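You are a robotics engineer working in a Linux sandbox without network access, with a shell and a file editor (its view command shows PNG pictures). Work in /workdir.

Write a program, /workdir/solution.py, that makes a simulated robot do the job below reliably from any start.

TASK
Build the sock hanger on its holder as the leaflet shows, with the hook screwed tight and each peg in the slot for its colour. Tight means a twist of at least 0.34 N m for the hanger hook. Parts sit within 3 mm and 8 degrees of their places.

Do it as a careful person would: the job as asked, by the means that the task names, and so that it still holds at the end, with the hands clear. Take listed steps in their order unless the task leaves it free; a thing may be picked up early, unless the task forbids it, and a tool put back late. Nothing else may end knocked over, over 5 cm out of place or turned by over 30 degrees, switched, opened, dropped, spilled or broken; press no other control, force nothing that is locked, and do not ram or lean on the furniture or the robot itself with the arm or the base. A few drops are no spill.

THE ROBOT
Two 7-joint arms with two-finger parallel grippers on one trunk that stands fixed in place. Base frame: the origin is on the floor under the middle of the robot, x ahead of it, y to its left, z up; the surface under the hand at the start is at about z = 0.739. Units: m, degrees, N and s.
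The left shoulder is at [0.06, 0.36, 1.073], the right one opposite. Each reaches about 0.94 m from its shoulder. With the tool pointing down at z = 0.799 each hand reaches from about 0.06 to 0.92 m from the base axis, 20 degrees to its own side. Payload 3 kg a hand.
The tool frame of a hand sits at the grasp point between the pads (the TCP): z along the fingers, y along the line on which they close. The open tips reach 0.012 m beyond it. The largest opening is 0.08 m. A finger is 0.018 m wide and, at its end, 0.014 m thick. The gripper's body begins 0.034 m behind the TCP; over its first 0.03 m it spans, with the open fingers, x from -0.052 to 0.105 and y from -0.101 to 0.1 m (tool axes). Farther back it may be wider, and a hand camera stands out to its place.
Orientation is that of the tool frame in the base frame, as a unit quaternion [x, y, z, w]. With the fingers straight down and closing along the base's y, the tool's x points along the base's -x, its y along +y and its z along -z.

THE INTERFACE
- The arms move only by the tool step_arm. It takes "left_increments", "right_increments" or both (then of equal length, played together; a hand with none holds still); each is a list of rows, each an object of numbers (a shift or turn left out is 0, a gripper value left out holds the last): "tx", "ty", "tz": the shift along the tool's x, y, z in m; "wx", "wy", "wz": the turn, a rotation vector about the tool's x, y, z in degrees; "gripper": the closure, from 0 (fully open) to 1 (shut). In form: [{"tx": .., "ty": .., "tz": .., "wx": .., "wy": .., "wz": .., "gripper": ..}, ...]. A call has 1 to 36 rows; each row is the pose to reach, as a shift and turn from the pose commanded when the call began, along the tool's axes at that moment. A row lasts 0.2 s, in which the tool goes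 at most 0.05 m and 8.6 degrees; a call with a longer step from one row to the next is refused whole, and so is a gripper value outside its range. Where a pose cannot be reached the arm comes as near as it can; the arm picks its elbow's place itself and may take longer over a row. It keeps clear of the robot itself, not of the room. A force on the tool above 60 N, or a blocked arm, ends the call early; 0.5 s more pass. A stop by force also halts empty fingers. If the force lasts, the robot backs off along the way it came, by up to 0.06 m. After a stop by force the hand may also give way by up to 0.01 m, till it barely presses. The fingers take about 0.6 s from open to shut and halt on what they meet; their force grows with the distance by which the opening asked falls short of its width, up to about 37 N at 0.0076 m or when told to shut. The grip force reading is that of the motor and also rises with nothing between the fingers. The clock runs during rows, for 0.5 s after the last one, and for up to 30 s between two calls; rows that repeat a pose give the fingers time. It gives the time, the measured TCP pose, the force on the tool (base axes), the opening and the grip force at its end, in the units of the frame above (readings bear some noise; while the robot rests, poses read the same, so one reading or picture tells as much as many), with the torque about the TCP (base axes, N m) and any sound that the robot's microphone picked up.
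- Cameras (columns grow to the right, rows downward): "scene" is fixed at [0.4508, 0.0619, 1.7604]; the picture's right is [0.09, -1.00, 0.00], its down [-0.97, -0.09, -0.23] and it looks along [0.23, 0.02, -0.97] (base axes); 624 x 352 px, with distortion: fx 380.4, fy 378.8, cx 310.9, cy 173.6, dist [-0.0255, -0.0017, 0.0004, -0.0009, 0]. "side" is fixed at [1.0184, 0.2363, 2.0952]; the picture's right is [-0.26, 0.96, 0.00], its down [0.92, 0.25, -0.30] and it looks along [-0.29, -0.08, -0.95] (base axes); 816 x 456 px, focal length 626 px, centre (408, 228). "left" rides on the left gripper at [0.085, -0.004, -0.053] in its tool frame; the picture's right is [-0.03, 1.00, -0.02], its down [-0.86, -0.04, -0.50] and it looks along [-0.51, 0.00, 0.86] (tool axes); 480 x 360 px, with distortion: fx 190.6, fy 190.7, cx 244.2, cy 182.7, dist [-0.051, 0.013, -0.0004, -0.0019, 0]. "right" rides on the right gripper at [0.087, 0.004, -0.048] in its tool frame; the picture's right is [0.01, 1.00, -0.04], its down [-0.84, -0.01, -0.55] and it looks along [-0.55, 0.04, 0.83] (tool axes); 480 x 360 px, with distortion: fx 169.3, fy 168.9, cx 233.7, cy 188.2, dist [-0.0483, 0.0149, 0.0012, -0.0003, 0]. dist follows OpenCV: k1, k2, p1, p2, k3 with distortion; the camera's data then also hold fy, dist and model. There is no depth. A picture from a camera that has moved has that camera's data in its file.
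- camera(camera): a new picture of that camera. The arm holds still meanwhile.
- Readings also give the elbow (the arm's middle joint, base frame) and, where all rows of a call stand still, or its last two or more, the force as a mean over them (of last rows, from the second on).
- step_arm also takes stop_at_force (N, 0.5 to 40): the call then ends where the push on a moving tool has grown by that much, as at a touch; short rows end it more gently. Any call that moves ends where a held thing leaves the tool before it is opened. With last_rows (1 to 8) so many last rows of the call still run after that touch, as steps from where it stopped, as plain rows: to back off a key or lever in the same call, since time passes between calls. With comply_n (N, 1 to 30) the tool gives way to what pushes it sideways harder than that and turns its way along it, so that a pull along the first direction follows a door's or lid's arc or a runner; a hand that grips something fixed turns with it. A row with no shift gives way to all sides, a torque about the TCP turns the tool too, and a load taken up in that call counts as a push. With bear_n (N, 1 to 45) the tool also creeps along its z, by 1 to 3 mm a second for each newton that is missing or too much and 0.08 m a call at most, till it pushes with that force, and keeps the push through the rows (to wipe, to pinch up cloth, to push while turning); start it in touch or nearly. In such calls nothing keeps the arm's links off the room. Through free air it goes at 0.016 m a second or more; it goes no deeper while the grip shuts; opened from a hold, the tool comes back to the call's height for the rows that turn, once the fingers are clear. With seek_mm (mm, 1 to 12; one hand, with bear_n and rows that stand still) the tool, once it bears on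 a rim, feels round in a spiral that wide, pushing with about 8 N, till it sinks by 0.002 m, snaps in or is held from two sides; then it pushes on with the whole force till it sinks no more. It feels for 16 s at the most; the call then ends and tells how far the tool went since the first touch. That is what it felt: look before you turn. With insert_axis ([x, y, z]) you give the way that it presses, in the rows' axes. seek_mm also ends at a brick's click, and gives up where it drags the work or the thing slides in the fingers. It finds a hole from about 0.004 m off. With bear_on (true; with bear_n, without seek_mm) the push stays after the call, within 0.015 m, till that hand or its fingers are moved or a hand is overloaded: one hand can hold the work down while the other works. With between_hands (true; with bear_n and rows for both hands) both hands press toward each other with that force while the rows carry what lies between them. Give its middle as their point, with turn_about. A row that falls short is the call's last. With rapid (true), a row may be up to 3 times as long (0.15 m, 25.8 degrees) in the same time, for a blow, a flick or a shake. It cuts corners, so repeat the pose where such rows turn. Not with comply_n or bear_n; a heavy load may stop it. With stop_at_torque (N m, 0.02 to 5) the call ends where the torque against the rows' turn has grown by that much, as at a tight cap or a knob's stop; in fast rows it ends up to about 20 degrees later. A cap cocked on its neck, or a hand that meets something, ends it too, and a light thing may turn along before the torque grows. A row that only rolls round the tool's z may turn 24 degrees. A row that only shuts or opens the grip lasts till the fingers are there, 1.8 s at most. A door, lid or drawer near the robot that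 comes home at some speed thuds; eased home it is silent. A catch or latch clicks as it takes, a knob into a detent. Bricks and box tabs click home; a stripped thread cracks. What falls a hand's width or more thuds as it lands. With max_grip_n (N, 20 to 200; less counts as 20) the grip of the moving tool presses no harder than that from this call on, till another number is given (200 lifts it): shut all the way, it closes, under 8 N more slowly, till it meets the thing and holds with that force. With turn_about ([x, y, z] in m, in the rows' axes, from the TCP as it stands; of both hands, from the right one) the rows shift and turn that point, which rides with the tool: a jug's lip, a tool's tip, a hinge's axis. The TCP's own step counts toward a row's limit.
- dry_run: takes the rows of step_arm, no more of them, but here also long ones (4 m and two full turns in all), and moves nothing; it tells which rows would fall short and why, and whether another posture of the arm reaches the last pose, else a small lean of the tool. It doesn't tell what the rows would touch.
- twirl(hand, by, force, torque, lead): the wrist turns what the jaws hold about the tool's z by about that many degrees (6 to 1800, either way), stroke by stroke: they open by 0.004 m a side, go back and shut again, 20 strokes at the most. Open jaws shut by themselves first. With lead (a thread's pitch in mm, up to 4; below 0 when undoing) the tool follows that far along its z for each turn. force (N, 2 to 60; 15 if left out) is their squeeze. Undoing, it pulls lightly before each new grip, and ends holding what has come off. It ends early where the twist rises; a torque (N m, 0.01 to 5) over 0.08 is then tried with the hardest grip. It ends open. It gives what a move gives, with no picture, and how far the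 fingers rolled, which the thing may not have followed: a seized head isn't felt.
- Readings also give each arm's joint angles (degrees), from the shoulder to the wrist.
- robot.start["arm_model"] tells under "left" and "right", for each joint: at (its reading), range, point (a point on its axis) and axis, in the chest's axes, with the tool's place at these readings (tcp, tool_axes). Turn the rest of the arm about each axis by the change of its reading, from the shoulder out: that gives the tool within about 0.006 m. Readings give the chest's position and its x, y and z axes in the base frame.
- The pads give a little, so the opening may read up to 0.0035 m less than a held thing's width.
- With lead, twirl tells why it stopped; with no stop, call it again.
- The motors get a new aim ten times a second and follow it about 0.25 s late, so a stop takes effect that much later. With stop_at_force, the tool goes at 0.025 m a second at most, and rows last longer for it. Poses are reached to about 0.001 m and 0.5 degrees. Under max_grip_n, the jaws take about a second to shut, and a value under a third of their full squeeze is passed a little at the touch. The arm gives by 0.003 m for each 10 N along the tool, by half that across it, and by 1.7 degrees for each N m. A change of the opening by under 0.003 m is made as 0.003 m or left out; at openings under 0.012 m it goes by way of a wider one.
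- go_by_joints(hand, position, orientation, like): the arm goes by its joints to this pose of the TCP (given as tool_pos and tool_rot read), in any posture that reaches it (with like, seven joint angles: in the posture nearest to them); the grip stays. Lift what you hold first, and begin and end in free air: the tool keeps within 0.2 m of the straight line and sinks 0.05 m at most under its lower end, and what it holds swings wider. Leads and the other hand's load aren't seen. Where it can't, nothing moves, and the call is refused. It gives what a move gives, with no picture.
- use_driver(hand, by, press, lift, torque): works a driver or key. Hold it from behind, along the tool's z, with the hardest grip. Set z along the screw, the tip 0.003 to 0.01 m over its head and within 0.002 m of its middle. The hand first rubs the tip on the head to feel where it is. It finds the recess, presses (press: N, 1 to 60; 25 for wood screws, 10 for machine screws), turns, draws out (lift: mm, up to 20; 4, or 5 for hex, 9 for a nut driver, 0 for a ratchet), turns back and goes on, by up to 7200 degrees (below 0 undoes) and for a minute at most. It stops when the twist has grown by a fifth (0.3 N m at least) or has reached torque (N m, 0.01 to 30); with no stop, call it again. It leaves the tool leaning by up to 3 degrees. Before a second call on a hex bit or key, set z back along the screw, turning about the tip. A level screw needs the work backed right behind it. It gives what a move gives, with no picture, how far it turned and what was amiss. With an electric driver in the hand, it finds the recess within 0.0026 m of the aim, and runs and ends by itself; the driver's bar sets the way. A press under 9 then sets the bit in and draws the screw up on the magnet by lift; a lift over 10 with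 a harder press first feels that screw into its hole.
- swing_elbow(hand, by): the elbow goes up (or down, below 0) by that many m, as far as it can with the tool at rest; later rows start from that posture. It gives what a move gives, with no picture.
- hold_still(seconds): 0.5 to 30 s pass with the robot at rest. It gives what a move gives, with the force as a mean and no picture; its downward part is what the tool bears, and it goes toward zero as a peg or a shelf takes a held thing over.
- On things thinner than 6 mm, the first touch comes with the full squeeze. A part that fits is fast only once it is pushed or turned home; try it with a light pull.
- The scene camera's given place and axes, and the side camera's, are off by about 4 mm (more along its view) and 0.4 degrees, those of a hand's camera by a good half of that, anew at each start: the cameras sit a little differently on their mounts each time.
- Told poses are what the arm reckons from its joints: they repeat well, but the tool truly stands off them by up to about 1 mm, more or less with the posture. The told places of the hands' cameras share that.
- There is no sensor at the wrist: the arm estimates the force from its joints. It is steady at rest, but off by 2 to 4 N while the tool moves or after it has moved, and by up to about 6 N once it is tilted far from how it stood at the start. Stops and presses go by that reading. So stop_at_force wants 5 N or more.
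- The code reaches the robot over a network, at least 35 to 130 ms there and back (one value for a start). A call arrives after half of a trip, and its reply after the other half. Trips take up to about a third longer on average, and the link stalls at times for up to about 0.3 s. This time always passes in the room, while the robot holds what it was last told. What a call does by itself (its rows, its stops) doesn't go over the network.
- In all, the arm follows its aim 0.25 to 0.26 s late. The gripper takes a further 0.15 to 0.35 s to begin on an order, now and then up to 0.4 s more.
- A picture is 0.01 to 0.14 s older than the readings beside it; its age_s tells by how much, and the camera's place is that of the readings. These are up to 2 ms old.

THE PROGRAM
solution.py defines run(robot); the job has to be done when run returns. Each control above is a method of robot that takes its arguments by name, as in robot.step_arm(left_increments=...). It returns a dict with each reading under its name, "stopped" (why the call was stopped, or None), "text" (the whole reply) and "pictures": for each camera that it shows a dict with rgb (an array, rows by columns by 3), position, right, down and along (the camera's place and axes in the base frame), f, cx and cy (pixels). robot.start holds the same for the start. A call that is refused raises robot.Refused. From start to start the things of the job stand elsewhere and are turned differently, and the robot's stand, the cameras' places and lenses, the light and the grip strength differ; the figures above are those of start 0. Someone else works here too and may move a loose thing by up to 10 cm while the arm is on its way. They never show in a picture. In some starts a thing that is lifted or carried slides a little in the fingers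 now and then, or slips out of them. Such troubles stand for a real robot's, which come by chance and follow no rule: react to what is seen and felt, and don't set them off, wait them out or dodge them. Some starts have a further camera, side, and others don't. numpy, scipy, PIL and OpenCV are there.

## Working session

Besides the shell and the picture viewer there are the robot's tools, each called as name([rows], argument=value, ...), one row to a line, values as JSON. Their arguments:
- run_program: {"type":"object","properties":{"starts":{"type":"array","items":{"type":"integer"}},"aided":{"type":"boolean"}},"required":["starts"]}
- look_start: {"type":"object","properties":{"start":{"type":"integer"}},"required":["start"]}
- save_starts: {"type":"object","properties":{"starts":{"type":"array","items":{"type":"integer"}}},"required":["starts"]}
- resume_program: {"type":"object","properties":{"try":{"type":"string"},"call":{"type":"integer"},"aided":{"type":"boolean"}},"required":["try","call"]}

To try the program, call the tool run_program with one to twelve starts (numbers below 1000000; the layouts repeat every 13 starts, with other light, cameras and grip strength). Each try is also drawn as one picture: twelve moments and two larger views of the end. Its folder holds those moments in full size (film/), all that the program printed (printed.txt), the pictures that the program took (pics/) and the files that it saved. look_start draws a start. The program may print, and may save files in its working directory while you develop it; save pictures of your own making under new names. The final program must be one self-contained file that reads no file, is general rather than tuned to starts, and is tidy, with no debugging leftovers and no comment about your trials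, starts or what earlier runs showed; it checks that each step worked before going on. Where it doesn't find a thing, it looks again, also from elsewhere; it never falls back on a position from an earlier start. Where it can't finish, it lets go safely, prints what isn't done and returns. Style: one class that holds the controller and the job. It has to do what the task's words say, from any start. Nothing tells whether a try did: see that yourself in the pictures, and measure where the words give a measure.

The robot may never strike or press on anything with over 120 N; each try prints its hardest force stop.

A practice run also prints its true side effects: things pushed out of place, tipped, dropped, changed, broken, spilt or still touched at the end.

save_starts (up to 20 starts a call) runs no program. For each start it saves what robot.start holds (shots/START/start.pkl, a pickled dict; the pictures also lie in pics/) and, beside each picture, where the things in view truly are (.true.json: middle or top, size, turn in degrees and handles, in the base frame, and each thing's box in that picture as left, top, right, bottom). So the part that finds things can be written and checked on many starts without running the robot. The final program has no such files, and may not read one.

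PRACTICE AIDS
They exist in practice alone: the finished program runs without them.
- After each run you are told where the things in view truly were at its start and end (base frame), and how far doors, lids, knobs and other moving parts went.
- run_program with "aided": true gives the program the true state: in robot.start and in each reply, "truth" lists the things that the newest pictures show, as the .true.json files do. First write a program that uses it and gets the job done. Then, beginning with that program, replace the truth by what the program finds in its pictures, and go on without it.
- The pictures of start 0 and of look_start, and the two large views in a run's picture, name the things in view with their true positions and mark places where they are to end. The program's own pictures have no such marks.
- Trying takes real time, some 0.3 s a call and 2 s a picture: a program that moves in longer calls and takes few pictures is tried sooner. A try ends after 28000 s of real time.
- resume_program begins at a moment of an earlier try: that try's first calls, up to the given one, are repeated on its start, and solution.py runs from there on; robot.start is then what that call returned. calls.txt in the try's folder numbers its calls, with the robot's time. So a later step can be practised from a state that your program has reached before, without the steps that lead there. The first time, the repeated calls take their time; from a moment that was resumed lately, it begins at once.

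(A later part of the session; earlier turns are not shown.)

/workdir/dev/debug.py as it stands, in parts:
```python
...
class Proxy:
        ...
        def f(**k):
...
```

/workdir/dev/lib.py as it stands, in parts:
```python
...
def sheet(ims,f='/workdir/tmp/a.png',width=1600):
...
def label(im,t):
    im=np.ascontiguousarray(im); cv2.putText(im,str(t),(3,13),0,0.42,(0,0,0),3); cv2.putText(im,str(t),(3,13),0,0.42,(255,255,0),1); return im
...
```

run_program(starts=[52,53,54,55,56,57,58,59,60,61,62,63])

```text
start 52: the program ran to its end; ended at 1367 s after 879 calls; force stops 0; side effects: none; picture: runs/031_start52/film.png
truly, at the start (base frame, m): hanger hub middle [0.749, 0.234, 0.765], turned -135.0 degrees; hanger arm middle [0.534, 0.34, 0.75], turned -63.0 degrees; hanger arm middle [0.686, 0.351, 0.75], turned -71.0 degrees; hanger arm middle [0.811, 0.422, 0.75], turned -56.0 degrees; hanger arm middle [0.625, 0.178, 0.75], turned 76.0 degrees; hanger peg middle [0.604, -0.134, 0.786], turned 95.0 degrees; hanger peg middle [0.652, -0.173, 0.786], turned 95.0 degrees; hanger peg middle [0.814, -0.14, 0.786], turned 97.0 degrees; hanger peg middle [0.645, -0.087, 0.786], turned -86.0 degrees; hanger peg middle [0.853, -0.091, 0.786], turned 97.0 degrees; hanger peg middle [0.6, -0.091, 0.786], turned 95.0 degrees; hanger peg middle [0.803, -0.054, 0.786], turned 97.0 degrees; hanger peg middle [0.859, -0.134, 0.786], turned 97.0 degrees; hanger peg middle [0.649, -0.13, 0.786], turned 95.0 degrees; hanger peg middle [0.848, -0.048, 0.786], turned -79.0 degrees; hanger peg middle [0.608, -0.177, 0.786], turned 92.0 degrees
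truly, at the end (base frame, m): hanger hub middle [0.704, 0.101, 0.815], turned 140.0 degrees; hanger arm middle [0.652, 0.039, 0.817], turned -130.0 degrees; hanger arm middle [0.642, 0.153, 0.817], turned 140.0 degrees; hanger arm middle [0.766, 0.049, 0.817], turned -40.0 degrees; hanger arm middle [0.756, 0.162, 0.817], turned 50.0 degrees; hanger peg middle [0.741, 0.145, 0.798], turned -131.0 degrees; hanger peg middle [0.666, 0.057, 0.798], turned -130.0 degrees; hanger peg middle [0.659, 0.138, 0.798], turned 140.0 degrees; hanger peg middle [0.748, 0.063, 0.798], turned -40.0 degrees; hanger peg middle [0.773, 0.043, 0.798], turned 140.0 degrees; hanger peg middle [0.762, 0.169, 0.798], turned 49.0 degrees; hanger peg middle [0.635, 0.159, 0.798], turned 139.0 degrees; hanger peg middle [0.645, 0.032, 0.798], turned 50.0 degrees; hanger peg middle [0.783, 0.194, 0.798], turned 50.0 degrees; hanger peg middle [0.797, 0.022, 0.798], turned -37.0 degrees; hanger peg middle [0.611, 0.18, 0.798], turned 138.0 degrees

start 53: the program ran to its end; ended at 1434 s after 890 calls; force stops 0; side effects: none; picture: runs/031_start53/film.png
truly, at the start (base frame, m): hanger hub middle [0.57, 0.006, 0.759], turned -115.0 degrees; hanger arm middle [0.604, 0.226, 0.744], turned 10.0 degrees; hanger arm middle [0.73, 0.341, 0.744], turned -104.0 degrees; hanger arm middle [0.593, 0.365, 0.744], turned 54.0 degrees; hanger arm middle [0.758, 0.108, 0.744], turned -86.0 degrees; hanger peg middle [0.629, -0.137, 0.781], turned 108.0 degrees; hanger peg middle [0.702, -0.208, 0.781], turned 108.0 degrees; hanger peg middle [0.784, -0.134, 0.781], turned 104.0 degrees; hanger peg middle [0.657, -0.223, 0.781], turned 108.0 degrees; hanger peg middle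 [0.806, -0.221, 0.781], turned 104.0 degrees; hanger peg middle [0.643, -0.18, 0.781], turned 108.0 degrees; hanger peg middle [0.84, -0.166, 0.781], turned 104.0 degrees; hanger peg middle [0.795, -0.178, 0.781], turned 104.0 degrees; hanger peg middle [0.688, -0.165, 0.781], turned 108.0 degrees; hanger peg middle [0.83, -0.123, 0.781], turned 104.0 degrees; hanger peg middle [0.674, -0.123, 0.781], turned 108.0 degrees
truly, at the end (base frame, m): hanger hub middle [0.713, 0.038, 0.812], turned 139.0 degrees; hanger arm middle [0.649, 0.093, 0.814], turned 139.0 degrees; hanger arm middle [0.776, -0.017, 0.814], turned -41.0 degrees; hanger arm middle [0.768, 0.101, 0.814], turned 49.0 degrees; hanger arm middle [0.658, -0.025, 0.814], turned -131.0 degrees; hanger peg middle [0.753, 0.083, 0.794], turned -131.0 degrees; hanger peg middle [0.758, -0.001, 0.794], turned 140.0 degrees; hanger peg middle [0.667, 0.078, 0.794], turned -41.0 degrees; hanger peg middle [0.673, -0.008, 0.794], turned -130.0 degrees; hanger peg middle [0.651, -0.033, 0.794], turned 50.0 degrees; hanger peg middle [0.775, 0.108, 0.794], turned 49.0 degrees; hanger peg middle [0.784, -0.023, 0.794], turned 138.0 degrees; hanger peg middle [0.642, 0.1, 0.794], turned -40.0 degrees; hanger peg middle [0.63, -0.058, 0.794], turned 49.0 degrees; hanger peg middle [0.617, 0.121, 0.794], turned 139.0 degrees; hanger peg middle [0.796, 0.133, 0.794], turned 48.0 degrees

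start 54: the program ran to its end; ended at 307 s after 131 calls; force stops 0; side effects: none; picture: runs/031_start54/film.png
truly, at the start (base frame, m): hanger hub middle [0.923, 0.543, 0.763], turned 104.0 degrees; hanger arm middle [0.65, 0.357, 0.748], turned 82.0 degrees; hanger arm middle [0.772, 0.506, 0.748], turned -87.0 degrees; hanger arm middle [0.576, 0.253, 0.748], turned -40.0 degrees; hanger arm middle [0.702, 0.337, 0.748], turned 81.0 degrees; hanger peg middle [0.588, -0.095, 0.784], turned 95.0 degrees; hanger peg middle [0.637, -0.135, 0.784], turned 95.0 degrees; hanger peg middle [0.751, -0.102, 0.784], turned 57.0 degrees; hanger peg middle [0.634, -0.091, 0.784], turned 95.0 degrees; hanger peg middle [0.813, -0.09, 0.784], turned 57.0 degrees; hanger peg middle [0.592, -0.138, 0.784], turned 93.0 degrees; hanger peg middle [0.789, -0.126, 0.784], turned -123.0 degrees; hanger peg middle [0.765, -0.163, 0.784], turned 57.0 degrees; hanger peg middle [0.641, -0.178, 0.784], turned 95.0 degrees; hanger peg middle [0.727, -0.138, 0.784], turned 57.0 degrees; hanger peg middle [0.596, -0.182, 0.784], turned 95.0 degrees
truly, at the end (base frame, m): hanger hub middle [0.724, 0.163, 0.814], turned 50.0 degrees; hanger arm middle [0.777, 0.225, 0.815], turned 50.0 degrees; hanger arm middle [0.787, 0.111, 0.815], turned -40.0 degrees; hanger arm middle [0.576, 0.253, 0.748], turned -40.0 degrees; hanger arm middle [0.662, 0.215, 0.815], turned 140.0 degrees; hanger peg middle [0.588, -0.095, 0.784], turned 95.0 degrees; hanger peg middle [0.637, -0.135, 0.784], turned 95.0 degrees; hanger peg middle [0.751, -0.102, 0.784], turned 57.0 degrees; hanger peg middle [0.634, -0.091, 0.784], turned 95.0 degrees; hanger peg middle [0.813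, -0.09, 0.784], turned 57.0 degrees; hanger peg middle [0.592, -0.138, 0.784], turned 93.0 degrees; hanger peg middle [0.789, -0.126, 0.784], turned -123.0 degrees; hanger peg middle [0.765, -0.163, 0.784], turned 57.0 degrees; hanger peg middle [0.641, -0.178, 0.784], turned 95.0 degrees; hanger peg middle [0.727, -0.138, 0.784], turned 57.0 degrees; hanger peg middle [0.596, -0.182, 0.784], turned 95.0 degrees
The hanger isn't finished: no white arm can be brought to its seat. Parts not in place: arm 3, hook, yellow peg of arm 1, yellow peg of arm 2, yellow peg of arm 3, yellow peg of arm 4, blue peg of arm 1, blue peg of arm 2, blue peg of arm 3, blue peg of arm 4, red peg of arm 1, red peg of arm 2, red peg of arm 3, red peg of arm 4.

start 55: the program ran to its end; ended at 1293 s after 798 calls; force stops 0; side effects: none; picture: runs/031_start55/film.png
truly, at the start (base frame, m): hanger hub middle [0.835, 0.515, 0.758], turned -158.0 degrees; hanger arm middle [0.884, 0.251, 0.742], turned -165.0 degrees; hanger arm middle [0.635, 0.142, 0.742], turned 175.0 degrees; hanger arm middle [0.669, 0.292, 0.742], turned 12.0 degrees; hanger arm middle [0.784, 0.345, 0.742], turned -76.0 degrees; hanger peg middle [0.603, -0.166, 0.78], turned 74.0 degrees; hanger peg middle [0.624, -0.265, 0.78], turned 74.0 degrees; hanger peg middle [0.804, -0.192, 0.78], turned 59.0 degrees; hanger peg middle [0.636, -0.222, 0.78], turned 74.0 degrees; hanger peg middle [0.781, -0.23, 0.78], turned -119.0 degrees; hanger peg middle [0.591, -0.209, 0.78], turned 74.0 degrees; hanger peg middle [0.828, -0.153, 0.78], turned 59.0 degrees; hanger peg middle [0.821, -0.255, 0.78], turned 59.0 degrees; hanger peg middle [0.648, -0.178, 0.78], turned 74.0 degrees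; hanger peg middle [0.868, -0.178, 0.78], turned 59.0 degrees; hanger peg middle [0.578, -0.252, 0.78], turned 74.0 degrees
truly, at the end (base frame, m): hanger hub middle [0.719, 0.074, 0.811], turned 134.0 degrees; hanger arm middle [0.66, 0.134, 0.812], turned 135.0 degrees; hanger arm middle [0.78, 0.132, 0.812], turned 44.0 degrees; hanger arm middle [0.659, 0.015, 0.812], turned -136.0 degrees; hanger arm middle [0.777, 0.013, 0.812], turned -46.0 degrees; hanger peg middle [0.763, 0.115, 0.792], turned -137.0 degrees; hanger peg middle [0.676, 0.032, 0.793], turned -135.0 degrees; hanger peg middle [0.677, 0.117, 0.793], turned 131.0 degrees; hanger peg middle [0.761, 0.03, 0.792], turned 134.0 degrees; hanger peg middle [0.784, 0.006, 0.793], turned -44.0 degrees; hanger peg middle [0.787, 0.138, 0.792], turned 43.0 degrees; hanger peg middle [0.653, 0.141, 0.792], turned -46.0 degrees; hanger peg middle [0.652, 0.008, 0.793], turned 45.0 degrees; hanger peg middle [0.812, 0.161, 0.793], turned 43.0 degrees; hanger peg middle [0.63, 0.164, 0.793], turned 134.0 degrees; hanger peg middle [0.807, -0.018, 0.793], turned 131.0 degrees

start 56: the program ran to its end; ended at 1360 s after 856 calls; force stops 0; side effects: none; picture: runs/031_start56/film.png
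truly, at the start (base frame, m): hanger hub middle [0.623, 0.379, 0.761], turned 153.0 degrees; hanger arm middle [0.55, 0.267, 0.746], turned 84.0 degrees; hanger arm middle [0.728, 0.228, 0.746], turned -125.0 degrees; hanger arm middle [0.766, 0.1, 0.746], turned -83.0 degrees; hanger arm middle [0.819, 0.314, 0.746], turned -85.0 degrees; hanger peg middle [0.662, -0.227, 0.782], turned 78.0 degrees; hanger peg middle [0.688, -0.323, 0.782], turned -105.0 degrees; hanger peg middle [0.811, -0.234, 0.782], turned 75.0 degrees; hanger peg middle [0.707, -0.237, 0.782], turned -99.0 degrees; hanger peg middle [0.822, -0.192, 0.782], turned 75.0 degrees; hanger peg middle [0.653, -0.27, 0.782], turned 78.0 degrees; hanger peg middle [0.834, -0.149, 0.782], turned 75.0 degrees; hanger peg middle [0.866, -0.204, 0.782], turned 75.0 degrees; hanger peg middle [0.697, -0.28, 0.782], turned 78.0 degrees; hanger peg middle [0.878, -0.161, 0.782], turned 75.0 degrees; hanger peg middle [0.643, -0.313, 0.782], turned 78.0 degrees
truly, at the end (base frame, m): hanger hub middle [0.731, 0.031, 0.813], turned 50.0 degrees; hanger arm middle [0.668, 0.084, 0.814], turned 140.0 degrees; hanger arm middle [0.795, -0.021, 0.814], turned -39.0 degrees; hanger arm middle [0.679, -0.032, 0.814], turned -130.0 degrees; hanger arm middle [0.784, 0.094, 0.814], turned 50.0 degrees; hanger peg middle [0.769, 0.077, 0.795], turned 50.0 degrees; hanger peg middle [0.777, -0.006, 0.795], turned -41.0 degrees; hanger peg middle [0.693, -0.014, 0.795], turned -130.0 degrees; hanger peg middle [0.686, 0.07, 0.795], turned 143.0 degrees; hanger peg middle [0.802, -0.027, 0.795], turned -39.0 degrees; hanger peg middle [0.661, 0.09, 0.795], turned -40.0 degrees; hanger peg middle [0.673, -0.039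, 0.795], turned 51.0 degrees; hanger peg middle [0.79, 0.101, 0.795], turned 50.0 degrees; hanger peg middle [0.636, 0.111, 0.795], turned -39.0 degrees; hanger peg middle [0.827, -0.047, 0.795], turned 141.0 degrees; hanger peg middle [0.652, -0.064, 0.795], turned 51.0 degrees

start 57: the program ran to its end; ended at 1331 s after 822 calls; force stops 0; side effects: none; picture: runs/031_start57/film.png
truly, at the start (base frame, m): hanger hub middle [0.625, 0.166, 0.772], turned -43.0 degrees; hanger arm middle [0.65, 0.345, 0.758], turned 62.0 degrees; hanger arm middle [0.822, 0.326, 0.758], turned -178.0 degrees; hanger arm middle [0.742, 0.129, 0.758], turned -79.0 degrees; hanger arm middle [0.788, 0.279, 0.758], turned 0.0 degrees; hanger peg middle [0.657, -0.166, 0.793], turned -95.0 degrees; hanger peg middle [0.693, -0.255, 0.793], turned 85.0 degrees; hanger peg middle [0.824, -0.263, 0.793], turned 99.0 degrees; hanger peg middle [0.701, -0.17, 0.793], turned 88.0 degrees; hanger peg middle [0.787, -0.312, 0.793], turned 99.0 degrees; hanger peg middle [0.653, -0.208, 0.793], turned 85.0 degrees; hanger peg middle [0.781, -0.27, 0.793], turned 99.0 degrees; hanger peg middle [0.831, -0.305, 0.793], turned -80.0 degrees; hanger peg middle [0.697, -0.212, 0.793], turned 85.0 degrees; hanger peg middle [0.774, -0.228, 0.793], turned 99.0 degrees; hanger peg middle [0.649, -0.25, 0.793], turned 85.0 degrees
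truly, at the end (base frame, m): hanger hub middle [0.742, 0.001, 0.822], turned -47.0 degrees; hanger arm middle [0.799, 0.056, 0.824], turned 43.0 degrees; hanger arm middle [0.686, 0.059, 0.824], turned 134.0 degrees; hanger arm middle [0.796, -0.057, 0.824], turned -47.0 degrees; hanger arm middle [0.683, -0.052, 0.824], turned -137.0 degrees; hanger peg middle [0.783, 0.041, 0.805], turned 44.0 degrees; hanger peg middle [0.699, -0.037, 0.805], turned 42.0 degrees; hanger peg middle [0.702, 0.043, 0.805], turned 134.0 degrees; hanger peg middle [0.781, -0.041, 0.805], turned -44.0 degrees; hanger peg middle [0.676, -0.059, 0.805], turned 42.0 degrees; hanger peg middle [0.806, 0.062, 0.805], turned 44.0 degrees; hanger peg middle [0.68, 0.065, 0.805], turned -46.0 degrees; hanger peg middle [0.802, -0.063, 0.805], turned -45.0 degrees; hanger peg middle [0.654, -0.08, 0.805], turned 44.0 degrees; hanger peg middle [0.658, 0.088, 0.805], turned -46.0 degrees; hanger peg middle [0.829, 0.084, 0.805], turned 44.0 degrees

start 58: the program ran to its end; ended at 1303 s after 771 calls; force stops 0; side effects: none; picture: runs/031_start58/film.png
truly, at the start (base frame, m): hanger hub middle [0.789, 0.07, 0.761], turned -96.0 degrees; hanger arm middle [0.563, 0.302, 0.746], turned 97.0 degrees; hanger arm middle [0.849, 0.296, 0.746], turned 70.0 degrees; hanger arm middle [0.678, 0.07, 0.746], turned -134.0 degrees; hanger arm middle [0.726, 0.225, 0.746], turned -76.0 degrees; hanger peg middle [0.587, -0.16, 0.783], turned 91.0 degrees; hanger peg middle [0.635, -0.204, 0.783], turned 91.0 degrees; hanger peg middle [0.811, -0.263, 0.783], turned 131.0 degrees; hanger peg middle [0.588, -0.205, 0.783], turned 91.0 degrees; hanger peg middle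 [0.782, -0.229, 0.783], turned 131.0 degrees; hanger peg middle [0.587, -0.115, 0.783], turned 91.0 degrees; hanger peg middle [0.752, -0.195, 0.783], turned 131.0 degrees; hanger peg middle [0.847, -0.233, 0.783], turned 131.0 degrees; hanger peg middle [0.634, -0.159, 0.783], turned 91.0 degrees; hanger peg middle [0.788, -0.165, 0.783], turned 131.0 degrees; hanger peg middle [0.634, -0.114, 0.783], turned 91.0 degrees
truly, at the end (base frame, m): hanger hub middle [0.719, 0.064, 0.814], turned 47.0 degrees; hanger arm middle [0.658, 0.122, 0.815], turned 137.0 degrees; hanger arm middle [0.777, 0.125, 0.815], turned 46.0 degrees; hanger arm middle [0.78, 0.007, 0.815], turned -44.0 degrees; hanger arm middle [0.661, 0.004, 0.815], turned -134.0 degrees; hanger peg middle [0.763, 0.023, 0.796], turned 136.0 degrees; hanger peg middle [0.676, 0.106, 0.796], turned 136.0 degrees; hanger peg middle [0.677, 0.021, 0.796], turned -134.0 degrees; hanger peg middle [0.761, 0.108, 0.796], turned -134.0 degrees; hanger peg middle [0.651, 0.129, 0.796], turned -44.0 degrees; hanger peg middle [0.784, 0.132, 0.796], turned 46.0 degrees; hanger peg middle [0.654, -0.003, 0.796], turned 47.0 degrees; hanger peg middle [0.787, 0.0, 0.796], turned 137.0 degrees; hanger peg middle [0.807, 0.157, 0.796], turned 46.0 degrees; hanger peg middle [0.631, -0.027, 0.796], turned 46.0 degrees; hanger peg middle [0.627, 0.152, 0.796], turned 137.0 degrees

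start 59: the program ran to its end; ended at 1051 s after 665 calls; force stops 0; side effects: none; picture: runs/031_start59/film.png
truly, at the start (base frame, m): hanger hub middle [0.537, 0.441, 0.758], turned -81.0 degrees; hanger arm middle [0.792, 0.353, 0.744], turned -4.0 degrees; hanger arm middle [0.716, 0.426, 0.744], turned 21.0 degrees; hanger arm middle [0.641, 0.146, 0.744], turned 40.0 degrees; hanger arm middle [0.871, 0.477, 0.744], turned -28.0 degrees; hanger peg middle [0.616, -0.078, 0.779], turned 108.0 degrees; hanger peg middle [0.643, -0.159, 0.779], turned 108.0 degrees; hanger peg middle [0.773, -0.113, 0.779], turned 92.0 degrees; hanger peg middle [0.672, -0.104, 0.779], turned 108.0 degrees; hanger peg middle [0.776, -0.156, 0.779], turned 94.0 degrees; hanger peg middle [0.629, -0.118, 0.779], turned 108.0 degrees; hanger peg middle [0.818, -0.11, 0.779], turned -87.0 degrees; hanger peg middle [0.77, -0.07, 0.779], turned 95.0 degrees; hanger peg middle [0.686, -0.145, 0.779], turned 108.0 degrees; hanger peg middle [0.815, -0.067, 0.779], turned -88.0 degrees; hanger peg middle [0.659, -0.063, 0.779], turned 108.0 degrees
truly, at the end (base frame, m): hanger hub middle [0.741, 0.117, 0.809], turned -130.0 degrees; hanger arm middle [0.794, 0.177, 0.81], turned 48.0 degrees; hanger arm middle [0.678, 0.166, 0.81], turned 142.0 degrees; hanger arm middle [0.691, 0.053, 0.81], turned -128.0 degrees; hanger arm middle [0.804, 0.066, 0.81], turned -38.0 degrees; hanger peg middle [0.616, -0.078, 0.779], turned 108.0 degrees; hanger peg middle [0.786, 0.08, 0.792], turned 142.0 degrees; hanger peg middle [0.695, 0.153, 0.792], turned 139.0 degrees; hanger peg middle [0.779, 0.16, 0.792], turned -132.0 degrees; hanger peg middle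 [0.776, -0.156, 0.779], turned 94.0 degrees; hanger peg middle [0.629, -0.118, 0.779], turned 108.0 degrees; hanger peg middle [0.818, -0.109, 0.779], turned -87.0 degrees; hanger peg middle [0.77, -0.07, 0.779], turned 95.0 degrees; hanger peg middle [0.686, -0.145, 0.779], turned 108.0 degrees; hanger peg middle [0.815, -0.067, 0.779], turned -88.0 degrees; hanger peg middle [0.659, -0.063, 0.779], turned 108.0 degrees
The hanger isn't finished: no yellow peg can be brought to its seat. Parts not in place: yellow peg of arm 3, blue peg of arm 1, blue peg of arm 2, blue peg of arm 3, blue peg of arm 4, red peg of arm 1, red peg of arm 2, red peg of arm 3, red peg of arm 4.

start 60: the program ran to its end; ended at 1404 s after 871 calls; force stops 0; side effects: none; picture: runs/031_start60/film.png
truly, at the start (base frame, m): hanger hub middle [0.654, 0.255, 0.775], turned -6.0 degrees; hanger arm middle [0.545, 0.13, 0.76], turned 96.0 degrees; hanger arm middle [0.575, 0.397, 0.76], turned -35.0 degrees; hanger arm middle [0.844, 0.493, 0.76], turned -129.0 degrees; hanger arm middle [0.819, 0.221, 0.76], turned -140.0 degrees; hanger peg middle [0.651, -0.129, 0.796], turned 105.0 degrees; hanger peg middle [0.695, -0.118, 0.796], turned 105.0 degrees; hanger peg middle [0.789, -0.058, 0.796], turned 89.0 degrees; hanger peg middle [0.673, -0.034, 0.796], turned 105.0 degrees; hanger peg middle [0.788, -0.102, 0.796], turned 89.0 degrees; hanger peg middle [0.684, -0.076, 0.796], turned 105.0 degrees; hanger peg middle [0.834, -0.016, 0.796], turned 89.0 degrees; hanger peg middle [0.833, -0.102, 0.796], turned 89.0 degrees; hanger peg middle [0.64, -0.087, 0.796], turned -73.0 degrees; hanger peg middle [0.789, -0.015, 0.796], turned 89.0 degrees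; hanger peg middle [0.629, -0.046, 0.796], turned 105.0 degrees
truly, at the end (base frame, m): hanger hub middle [0.702, 0.162, 0.826], turned -38.0 degrees; hanger arm middle [0.752, 0.226, 0.827], turned 52.0 degrees; hanger arm middle [0.652, 0.098, 0.827], turned -128.0 degrees; hanger arm middle [0.638, 0.212, 0.827], turned 142.0 degrees; hanger arm middle [0.765, 0.111, 0.827], turned -39.0 degrees; hanger peg middle [0.656, 0.198, 0.808], turned -38.0 degrees; hanger peg middle [0.738, 0.208, 0.808], turned 52.0 degrees; hanger peg middle [0.666, 0.116, 0.808], turned 52.0 degrees; hanger peg middle [0.748, 0.125, 0.808], turned 141.0 degrees; hanger peg middle [0.646, 0.091, 0.808], turned 52.0 degrees; hanger peg middle [0.773, 0.106, 0.808], turned -39.0 degrees; hanger peg middle [0.758, 0.233, 0.808], turned 52.0 degrees; hanger peg middle [0.631, 0.218, 0.808], turned 142.0 degrees; hanger peg middle [0.627, 0.066, 0.808], turned -125.0 degrees; hanger peg middle [0.798, 0.085, 0.808], turned 142.0 degrees; hanger peg middle [0.778, 0.259, 0.808], turned 52.0 degrees

start 61: the program ran to its end; ended at 1271 s after 798 calls; force stops 0; side effects: none; picture: runs/031_start61/film.png
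truly, at the start (base frame, m): hanger hub middle [0.9, 0.151, 0.756], turned 5.0 degrees; hanger arm middle [0.772, 0.18, 0.742], turned -43.0 degrees; hanger arm middle [0.605, -0.141, 0.742], turned 42.0 degrees; hanger arm middle [0.859, -0.046, 0.742], turned -89.0 degrees; hanger arm middle [0.752, -0.178, 0.742], turned 65.0 degrees; hanger peg middle [0.563, -0.265, 0.777], turned 94.0 degrees; hanger peg middle [0.613, -0.348, 0.777], turned -85.0 degrees; hanger peg middle [0.803, -0.385, 0.777], turned 80.0 degrees; hanger peg middle [0.608, -0.262, 0.777], turned 93.0 degrees; hanger peg middle [0.81, -0.343, 0.777], turned -102.0 degrees; hanger peg middle [0.566, -0.308, 0.777], turned 94.0 degrees; hanger peg middle [0.862, -0.309, 0.777], turned 80.0 degrees; hanger peg middle [0.854, -0.351, 0.777], turned 80.0 degrees; hanger peg middle [0.61, -0.305, 0.777], turned 94.0 degrees; hanger peg middle [0.847, -0.393, 0.777], turned 80.0 degrees; hanger peg middle [0.569, -0.351, 0.777], turned 94.0 degrees
truly, at the end (base frame, m): hanger hub middle [0.702, -0.099, 0.806], turned 39.0 degrees; hanger arm middle [0.651, -0.037, 0.808], turned 130.0 degrees; hanger arm middle [0.753, -0.16, 0.808], turned -50.0 degrees; hanger arm middle [0.64, -0.15, 0.808], turned -140.0 degrees; hanger arm middle [0.764, -0.048, 0.808], turned 40.0 degrees; hanger peg middle [0.739, -0.143, 0.789], turned -51.0 degrees; hanger peg middle [0.747, -0.062, 0.789], turned -141.0 degrees; hanger peg middle [0.658, -0.136, 0.789], turned 39.0 degrees; hanger peg middle [0.665, -0.054, 0.789], turned 129.0 degrees; hanger peg middle [0.759, -0.167, 0.789], turned -52.0 degrees; hanger peg middle [0.633, -0.156, 0.789], turned 40.0 degrees; hanger peg middle [0.771,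 -0.042, 0.789], turned 40.0 degrees; hanger peg middle [0.645, -0.03, 0.789], turned 130.0 degrees; hanger peg middle [0.625, -0.006, 0.789], turned -51.0 degrees; hanger peg middle [0.795, -0.021, 0.789], turned 40.0 degrees; hanger peg middle [0.609, -0.176, 0.789], turned 40.0 degrees

start 62: the program ran to its end; ended at 1662 s after 1018 calls; force stops 1, the hardest at 61 N; side effects: none; picture: runs/031_start62/film.png
truly, at the start (base frame, m): hanger hub middle [0.759, 0.237, 0.773], turned 10.0 degrees; hanger arm middle [0.634, 0.24, 0.758], turned 73.0 degrees; hanger arm middle [0.918, 0.14, 0.758], turned 96.0 degrees; hanger arm middle [0.622, 0.107, 0.758], turned 175.0 degrees; hanger arm middle [0.834, 0.042, 0.758], turned -32.0 degrees; hanger peg middle [0.624, -0.279, 0.794], turned -97.0 degrees; hanger peg middle [0.621, -0.323, 0.794], turned 86.0 degrees; hanger peg middle [0.766, -0.317, 0.794], turned 60.0 degrees; hanger peg middle [0.67, -0.282, 0.794], turned 86.0 degrees; hanger peg middle [0.788, -0.279, 0.794], turned 60.0 degrees; hanger peg middle [0.664, -0.37, 0.794], turned 86.0 degrees; hanger peg middle [0.81, -0.241, 0.794], turned 60.0 degrees; hanger peg middle [0.85, -0.264, 0.794], turned 60.0 degrees; hanger peg middle [0.667, -0.326, 0.794], turned 86.0 degrees; hanger peg middle [0.806, -0.34, 0.794], turned 60.0 degrees; hanger peg middle [0.618, -0.367, 0.794], turned 89.0 degrees
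truly, at the end (base frame, m): hanger hub middle [0.733, -0.033, 0.825], turned 41.0 degrees; hanger arm middle [0.679, 0.029, 0.826], turned 131.0 degrees; hanger arm middle [0.795, 0.021, 0.826], turned 42.0 degrees; hanger arm middle [0.786, -0.096, 0.826], turned -49.0 degrees; hanger arm middle [0.671, -0.088, 0.826], turned -139.0 degrees; hanger peg middle [0.778, 0.006, 0.807], turned -141.0 degrees; hanger peg middle [0.688, -0.072, 0.807], turned 41.0 degrees; hanger peg middle [0.694, 0.012, 0.807], turned 135.0 degrees; hanger peg middle [0.771, -0.078, 0.807], turned -47.0 degrees; hanger peg middle [0.672, 0.036, 0.807], turned -45.0 degrees; hanger peg middle [0.793, -0.103, 0.807], turned 131.0 degrees; hanger peg middle [0.664, -0.094, 0.807], turned 41.0 degrees; hanger peg middle [0.803, 0.027, 0.807], turned 43.0 degrees; hanger peg middle [0.826, 0.049, 0.807], turned -138.0 degrees; hanger peg middle [0.814, -0.128, 0.807], turned 131.0 degrees; hanger peg middle [0.651, 0.061, 0.807], turned -49.0 degrees

start 63: the program ran to its end; ended at 644 s after 283 calls; force stops 0; side effects: none; picture: runs/031_start63/film.png
truly, at the start (base frame, m): hanger hub middle [0.889, 0.288, 0.766], turned 89.0 degrees; hanger arm middle [0.684, -0.07, 0.751], turned 43.0 degrees; hanger arm middle [0.688, 0.132, 0.751], turned -95.0 degrees; hanger arm middle [0.871, -0.064, 0.751], turned 18.0 degrees; hanger arm middle [0.588, 0.045, 0.751], turned -90.0 degrees; hanger peg middle [0.593, -0.258, 0.787], turned 74.0 degrees; hanger peg middle [0.625, -0.312, 0.787], turned 74.0 degrees; hanger peg middle [0.815, -0.384, 0.787], turned 59.0 degrees; hanger peg middle [0.637, -0.27, 0.787], turned 74.0 degrees; hanger peg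 middle [0.754, -0.398, 0.787], turned 59.0 degrees; hanger peg middle [0.581, -0.299, 0.787], turned 74.0 degrees; hanger peg middle [0.798, -0.323, 0.787], turned 59.0 degrees; hanger peg middle [0.776, -0.36, 0.787], turned 59.0 degrees; hanger peg middle [0.613, -0.354, 0.787], turned 74.0 degrees; hanger peg middle [0.793, -0.421, 0.787], turned 59.0 degrees; hanger peg middle [0.569, -0.341, 0.787], turned 74.0 degrees
truly, at the end (base frame, m): hanger hub middle [0.729, -0.073, 0.817], turned 41.0 degrees; hanger arm middle [0.699, 0.089, 0.75], turned 143.0 degrees; hanger arm middle [0.668, -0.126, 0.818], turned -139.0 degrees; hanger arm middle [0.789, -0.018, 0.818], turned 43.0 degrees; hanger arm middle [0.782, -0.135, 0.818], turned -50.0 degrees; hanger peg middle [0.593, -0.258, 0.787], turned 74.0 degrees; hanger peg middle [0.625, -0.312, 0.787], turned 74.0 degrees; hanger peg middle [0.815, -0.384, 0.787], turned 59.0 degrees; hanger peg middle [0.637, -0.27, 0.787], turned 74.0 degrees; hanger peg middle [0.754, -0.398, 0.787], turned 59.0 degrees; hanger peg middle [0.581, -0.299, 0.787], turned 74.0 degrees; hanger peg middle [0.798, -0.323, 0.787], turned 59.0 degrees; hanger peg middle [0.776, -0.36, 0.787], turned 59.0 degrees; hanger peg middle [0.613, -0.354, 0.787], turned 74.0 degrees; hanger peg middle [0.793, -0.421, 0.787], turned 59.0 degrees; hanger peg middle [0.569, -0.341, 0.787], turned 74.0 degrees
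The hanger isn't finished: no white arm can be brought to its seat. Parts not in place: arm 2, hook, yellow peg of arm 1, yellow peg of arm 2, yellow peg of arm 3, yellow peg of arm 4, blue peg of arm 1, blue peg of arm 2, blue peg of arm 3, blue peg of arm 4, red peg of arm 1, red peg of arm 2, red peg of arm 3, red peg of arm 4.
```

View /workdir/runs/031_start59/film.png

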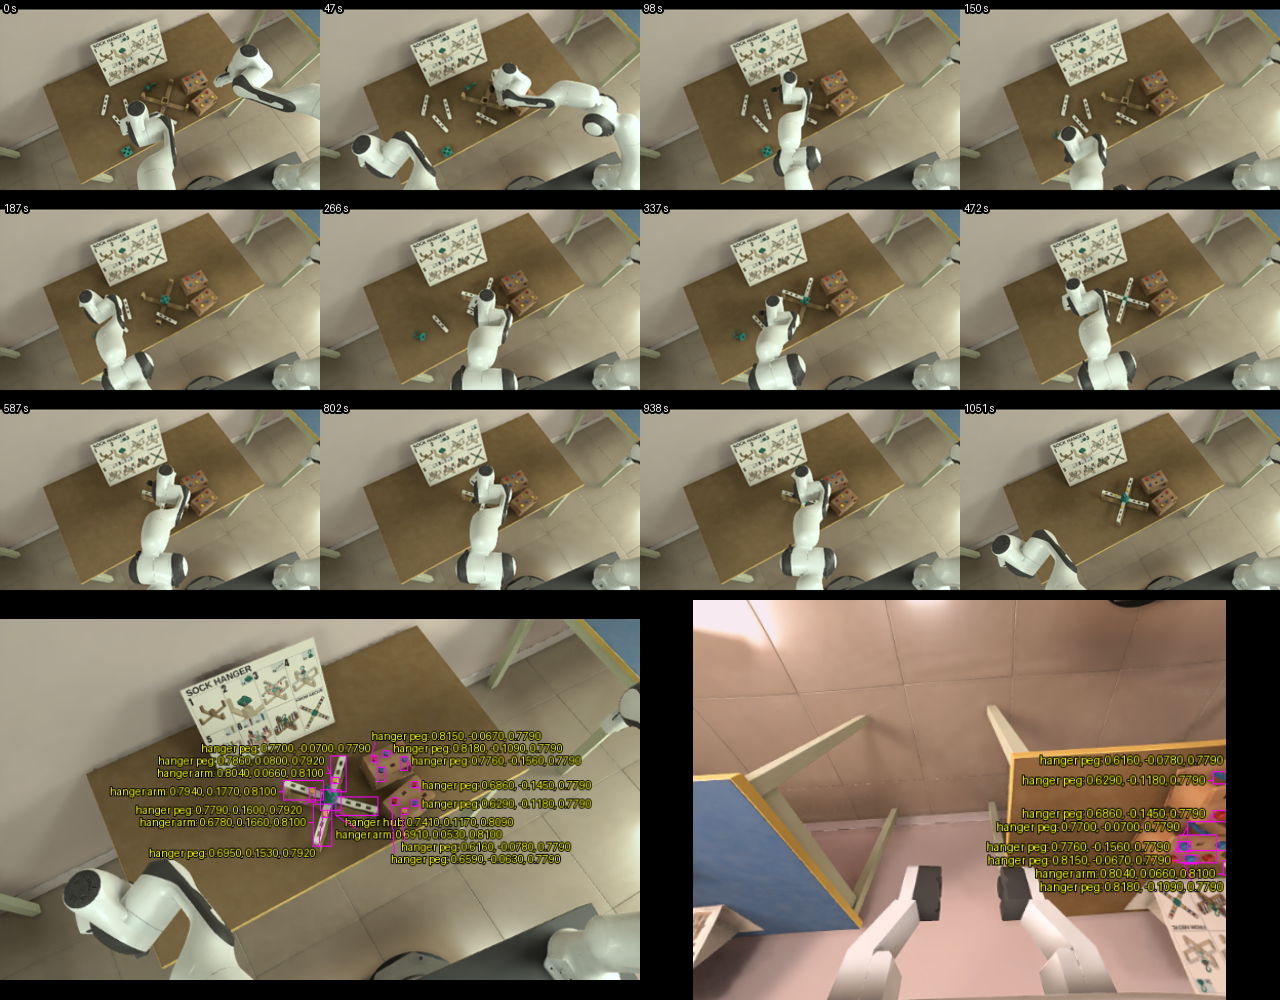

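```bash
cd /workdir && cp solution.py final_031.py; ls runs/031_start54 runs/031_start54/pics | head -70 | tr '\n' ' '; echo; tail -25 runs/031_start54/calls.txt | cut -c1-160; cat dev/lib.py; cat dev/sim.py | head -60
```

```text
runs/031_start54: calls.txt film film.png pics printed.txt solution.py  runs/031_start54/pics: 000_left.json 000_left.png 000_right.json 000_right.png 000_scene.json 000_scene.png 000_side.json 000_side.png 003_right.json 003_right.png 006_right.json 006_right.png 010_left.json 010_left.png 012_left.json 012_left.png 014_left.json 014_left.png 017_left.json 017_left.png 019_left.json 019_left.png 022_left.json 022_left.png 024_left.json 024_left.png 031_right.json 031_right.png 033_right.json 033_right.png 037_right.json 037_right.png 040_right.json 040_right.png 045_left.json 045_left.png 049_left.json 049_left.png 064_left.json 064_left.png 066_left.json 066_left.png 071_left.json 071_left.png 075_left.json 075_left.png 079_left.json 079_left.png 083_left.json 083_left.png 091_left.json 091_left.png 098_left.json 098_left.png 100_left.json 100_left.png 104_left.json 104_left.png 112_left.json 112_left.png 118_left.json 
107 248.4 s step_arm
108 248.5 s camera
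109 249.6 s step_arm
110 251.1 s step_arm
111 253.0 s step_arm
112 254.2 s step_arm
113 255.6 s step_arm
114 255.7 s camera
115 270.4 s step_arm
116 273.4 s step_arm
117 273.4 s camera
118 275.7 s step_arm
119 276.7 s step_arm
120 279.1 s step_arm
121 280.3 s step_arm
122 281.5 s step_arm
123 284.5 s step_arm
124 284.6 s camera
125 285.7 s step_arm
126 287.1 s step_arm
127 288.8 s step_arm
128 289.9 s step_arm
129 291.4 s step_arm
130 291.4 s camera
131 307.3 s step_arm
import glob,pickle,sys,os,json,time
sys.path.insert(0,'/workdir/dev')
for _f in sorted(glob.glob('/workdir/src/p*.py')): exec(compile(open(_f).read(),_f,'exec'))
np.set_printoptions(precision=4,suppress=True,linewidth=170)
def lview(f,mounts,opening=0.08):
    d=pickle.load(open(f,'rb')); r=d['r']
    st=pickle.load(open('/workdir/shots/%s/start.pkl'%f.split('_start')[1].split('/')[0],'rb'))
    v=make_view(d)
    for h in HANDS:
        if st['pictures'][h]['f']==d['f']:
            T=shift(st[h+'_tool_pos']); T[:3,:3]=Rotation.from_quat(st[h+'_tool_rot']).as_matrix()
            v=make_view(d,h,v.told@inverse(make_view(st['pictures'][h]).told)@T,opening,mounts.setdefault(h,np.eye(4)))
    v.r=r; v.name=f; return v
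def overlay(v,parts,scale,zoom=3,crop=True,others=None,size=None):
    im=cv2.resize(v.rgb,None,fx=zoom,fy=zoom,interpolation=cv2.INTER_CUBIC); allp=[]
    for p in parts:
        P,T,_=outline(p,v,scale,parts if others is None else others)
        if len(P)==0: continue
        o,s,_=find_edges(v,P,T,3); px=(project(v,P)[0]+0.5)*zoom-0.5; allp.append(px)
        for q,a,b in zip(px,o,s): cv2.circle(im,tuple(np.round(q).astype(int)),1,(0,255,0) if abs(a)<0.7 and b>3 else (255,0,0),-1)
    if crop and allp:
        px=np.vstack(allp); lo=np.maximum(px.min(0)-12*zoom,0).astype(int); hi=(px.max(0)+12*zoom).astype(int)
        im=im[lo[1]:hi[1],lo[0]:hi[0]]
    if size and max(im.shape[:2])>size: k=size/max(im.shape[:2]); im=cv2.resize(im,None,fx=k,fy=k,interpolation=cv2.INTER_AREA)
    return im[::-1,::-1].copy() if v.hand else im
def sheet(ims,f='/workdir/tmp/a.png',width=1600):
    rows=[[]]
    for i in ims:
        if rows[-1] and sum(j.shape[1]+3 for j in rows[-1])+i.shape[1]>width: rows.append([])
        rows[-1].append(i)
    rs=[]
    for r in rows:
        H=max(i.shape[0] for i in r); rs.append(np.hstack([np.pad(i,((0,H-i.shape[0]),(0,3),(0,0))) for i in r]))
    W=max(i.shape[1] for i in rs)
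    cv2.imwrite(f,np.vstack([np.pad(i,((0,3),(0,W-i.shape[1]),(0,0))) for i in rs])[...,::-1])
def label(im,t):
    im=np.ascontiguousarray(im); cv2.putText(im,str(t),(3,13),0,0.42,(0,0,0),3); cv2.putText(im,str(t),(3,13),0,0.42,(255,255,0),1); return im
def load(run,n):
    d=pickle.load(open(f'/workdir/runs/{run}/v{n:03d}.pkl','rb')); return Record(**d)
def survey_views(run,count=13):
    st=load(run,count+1).state
    V=[load(run,n).view for n in range(count)]
    for v in V: v.mount=st['mounts'][v.hand]; v.balance=st['balances'][v.hand]
    return V,Record(**st)
def builder(run,n=-1):
    if n<0: n+=len(glob.glob(f'/workdir/runs/{run}/v*.pkl'))
    d=load(run,n); b=HangerBuilder.__new__(HangerBuilder); b.__dict__.update(d.state); b.view=d.view; b.truth=d.truth; return b
def ps(p): return "(%.1f %.1f %.1f|y%.1f t%.1f)" % (*(p[:3, 3] * 1000), heading(p[:3, 0]), angle_between(p[:3, 2], Z))
"""teleport simulation of the planner: sim.py STEPS RUN... | sim.py STEPS rand FIRST COUNT"""
from lib import *
def prepared(run):
    N=len(glob.glob(f'/workdir/runs/{run}/v*.pkl'))
    for n in range(13,N):
        b=builder(run,n)
        if b.ground is not None: break
    b.ground=table_top(b.parts,b.holder.pose[:3,3],b.scale)
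    return b
def random_layout(seed):
    r=np.random.default_rng(seed); U=r.uniform
    b=HangerBuilder.__new__(HangerBuilder); b.table=U(.728,.75); b.scale=U(.96,1.04); b.failed_moves=[]; b.lost=[]
    F=shift((U(.69,.75),U(-.11,.17),b.table))@turn(Z,U(-8,8))
    b.holder=new_part('holder',F@turn(Z,45+U(-8,8)))
    b.leaflet=new_part('leaflet',F@shift((U(.19,.3),U(0,.1),0))@turn(Z,U(-4,4))@turn(Y,30))
    b.parts=[b.holder,b.leaflet]
    def free(p,m=1):
        pts=apply(p.pose,b.scale*part_points(p.kind)); return depth_in(relief(b.parts,b.table,b.scale)[m],pts).max()<0.5*MM
    for dx,yaw in ((.11,U(-35,35)),(-.09,U(-15,15))):
        for k in range(99):
            p=new_part('rack',F@shift((dx+U(-.03,.03),U(-.29,-.19),0))@turn(Z,90+yaw))
            if free(p): break
        b.parts+=[p]+[new_part('peg',pl,c,p) for pl,c in zip(rack_places(p.pose,b.scale),r.permutation(list(PEG_TINTS)*2))]
    for kind in ['hub','hook']+['arm']*4:
        rest=[x for x in rests(kind) if (x[2,2]>.999 if kind!='hook' else abs(x[2,0])>.9)]
        while True:
            p=new_part(kind,F@shift((U(-.19,.2),U(-.09,.44),0))@turn(Z,U(0,360))@scaled(rest[r.integers(len(rest))],b.scale),'white' if kind=='arm' else 'teal')
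            if free(p,0) and apply(inverse(F)@p.pose,part_points(kind))[:,0].min()>-.21 and np.linalg.norm(middle_of(p,1)[:2]-SHOULDER[:2])<0.87: break
        b.parts.append(p)
    b.ground=np.zeros(np.int32(cells_of(AREA[1])),np.uint8)
    cv2.fillConvexPoly(b.ground,cv2.convexHull(np.int32(cells_of(apply(F,[(x,y,0) for x in (-.17,.3) for y in (-.58,.58)]))[:,::-1])),1)
    return b
def play(b,last=3,verbose=True):
    steps=b.lay_out(['yellow','blue','red']); b.seats=sum(steps,[]); out=[]; t=time.time(); ok=True
    for seats in steps[:last]:
        for _ in range(12):
            empty=[s for s in seats if s.part is None]
            if not empty: break
            m=b.next_move(empty)
            if m is None: break
            w=b.way_out(m.part,b.others(m.part)); m.part.pose=pose_of(m.place); m.part.carrier=None
            if m.place.on is not None:
                m.place.part=m.part
                if m.part.kind=='peg': m.part.carrier=m.place.on.part
            out.append('%s%s%s%.0f%s'%(m.part.kind[:2],m.hand[0].upper(),'~' if m.rough else '',m.cost,('' if hasattr(m.place,'name') else '>')+('x' if w.any() else '')))
        if any(s.part is None for s in seats):
            ok=False; out.append('FAIL '+' '.join(ps(p.pose) for p in b.others(*[s.part for s in b.seats]) if p.kind in ('hub','arm','hook'))); break
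    print(' '.join(out),'[%.0fs]'%(time.time()-t),flush=True); return ok
def topview(b,extra=(),tool=None,opening=0.03,t=''):
    h=relief(b.parts+list(extra),b.table,b.scale)[0]-b.table
    im=cv2.applyColorMap(np.uint8(np.clip(h/0.12,0,1)*255),cv2.COLORMAP_TURBO)[...,::-1].copy(); im[h<1e-3]=40; im[(h<1e-3)&(b.ground==0)]=0
    for s in (1,-1):
        for r in (796,880): cv2.circle(im,tuple(np.int32(cells_of(SHOULDER*(1,s,1))[::-1]).tolist()),r,(90,90,160))
    if tool is not None:
        p,sp,_=hand_points(); p=apply(tool,p+np.outer(sp*opening,Y))
        for c in np.int32(cells_of(p)): cv2.circle(im,(int(c[1]),int(c[0])),1,(255,255,255),-1)
    return label(cv2.resize(im[60:660][::-1,::-1],None,fx=.27,fy=.27,interpolation=cv2.INTER_AREA),t)
if __name__=='__main__':
    if sys.argv[2]=='rand':
        for s in range(int(sys.argv[3]),int(sys.argv[3])+int(sys.argv[4])):
```

```bash
cd /workdir && cat src/p*.py dev/debug.py > solution.py; tail -40 runs/031_start59/calls.txt | tr '\n' ';'; echo; tail -60 runs/031_start63/calls.txt | tr '\n' ';'; cat > dev/pp.py <<'EOF'
"""pp.py RUN zoom N... : the program's own pictures (negative: last so many)"""
from lib import *
run=sys.argv[1]; z=float(sys.argv[2]); fs=sorted(glob.glob('/workdir/runs/%s/pics/*.png'%run),key=lambda f:int(f.split('/')[-1].split('_')[0]))
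ns=[int(a) for a in sys.argv[3:]]
fs=fs[ns[0]:(ns[1] if len(ns)>1 else None)] if ns[0]<0 else [f for f in fs if int(f.split('/')[-1].split('_')[0]) in ns]
if os.path.exists('/workdir/tmp/a.png'): os.remove('/workdir/tmp/a.png')
sheet([label(cv2.resize(cv2.imread(f)[::-1,::-1,::-1],None,fx=z,fy=z,interpolation=cv2.INTER_AREA if z<1 else cv2.INTER_CUBIC),f.split('/')[-1][:-4]) for f in fs],width=1500)
EOF
cd dev; python pp.py 031_start59 0.75 -12
```

```text
626 968.0 s camera;627 969.3 s step_arm;628 972.1 s step_arm;629 973.1 s step_arm;630 974.0 s step_arm;631 975.0 s step_arm;632 976.0 s step_arm;633 977.0 s step_arm;634 978.0 s step_arm;635 978.9 s step_arm;636 979.9 s step_arm;637 980.9 s step_arm;638 981.7 s step_arm;639 982.5 s step_arm;640 983.6 s step_arm;641 985.2 s step_arm;642 985.3 s camera;643 991.2 s step_arm;644 992.0 s step_arm;645 992.1 s camera;646 993.5 s step_arm;647 993.6 s camera;648 996.7 s step_arm;649 996.8 s camera;650 1000.7 s step_arm;651 1000.7 s camera;652 1005.0 s step_arm;653 1005.1 s camera;654 1013.7 s step_arm;655 1014.8 s step_arm;656 1014.9 s camera;657 1018.6 s step_arm;658 1018.6 s camera;659 1023.3 s step_arm;660 1025.7 s step_arm;661 1025.8 s camera;662 1033.1 s step_arm;663 1035.9 s step_arm;664 1035.9 s camera;665 1051.2 s step_arm;
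224 481.1 s step_arm;225 481.2 s camera;226 484.9 s step_arm;227 489.4 s step_arm;228 490.5 s step_arm;229 493.8 s step_arm;230 493.8 s camera;231 506.4 s step_arm;232 507.6 s step_arm;233 511.4 s step_arm;234 513.5 s step_arm;235 513.6 s camera;236 517.1 s step_arm;237 519.2 s step_arm;238 519.3 s camera;239 521.7 s step_arm;240 523.9 s step_arm;241 524.0 s camera;242 537.1 s step_arm;243 538.7 s step_arm;244 539.8 s step_arm;245 539.9 s camera;246 543.4 s step_arm;247 546.5 s step_arm;248 546.6 s camera;249 551.3 s step_arm;250 554.7 s step_arm;251 556.7 s step_arm;252 556.7 s camera;253 567.8 s step_arm;254 572.0 s step_arm;255 575.7 s step_arm;256 575.7 s camera;257 577.7 s step_arm;258 577.8 s camera;259 582.7 s step_arm;260 585.2 s step_arm;261 585.3 s camera;262 587.1 s step_arm;263 587.1 s camera;264 588.9 s step_arm;265 589.0 s camera;266 594.4 s step_arm;267 597.0 s step_arm;268 597.0 s camera;269 602.5 s step_arm;270 604.2 s step_arm;271 607.5 s step_arm;272 610.1 s step_arm;273 610.1 s camera;274 614.0 s step_arm;275 616.6 s step_arm;276 616.6 s camera;277 622.2 s camera;278 626.6 s step_arm;279 626.7 s camera;280 626.8 s camera;281 633.8 s step_arm;282 633.8 s camera;283 643.7 s step_arm;
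```

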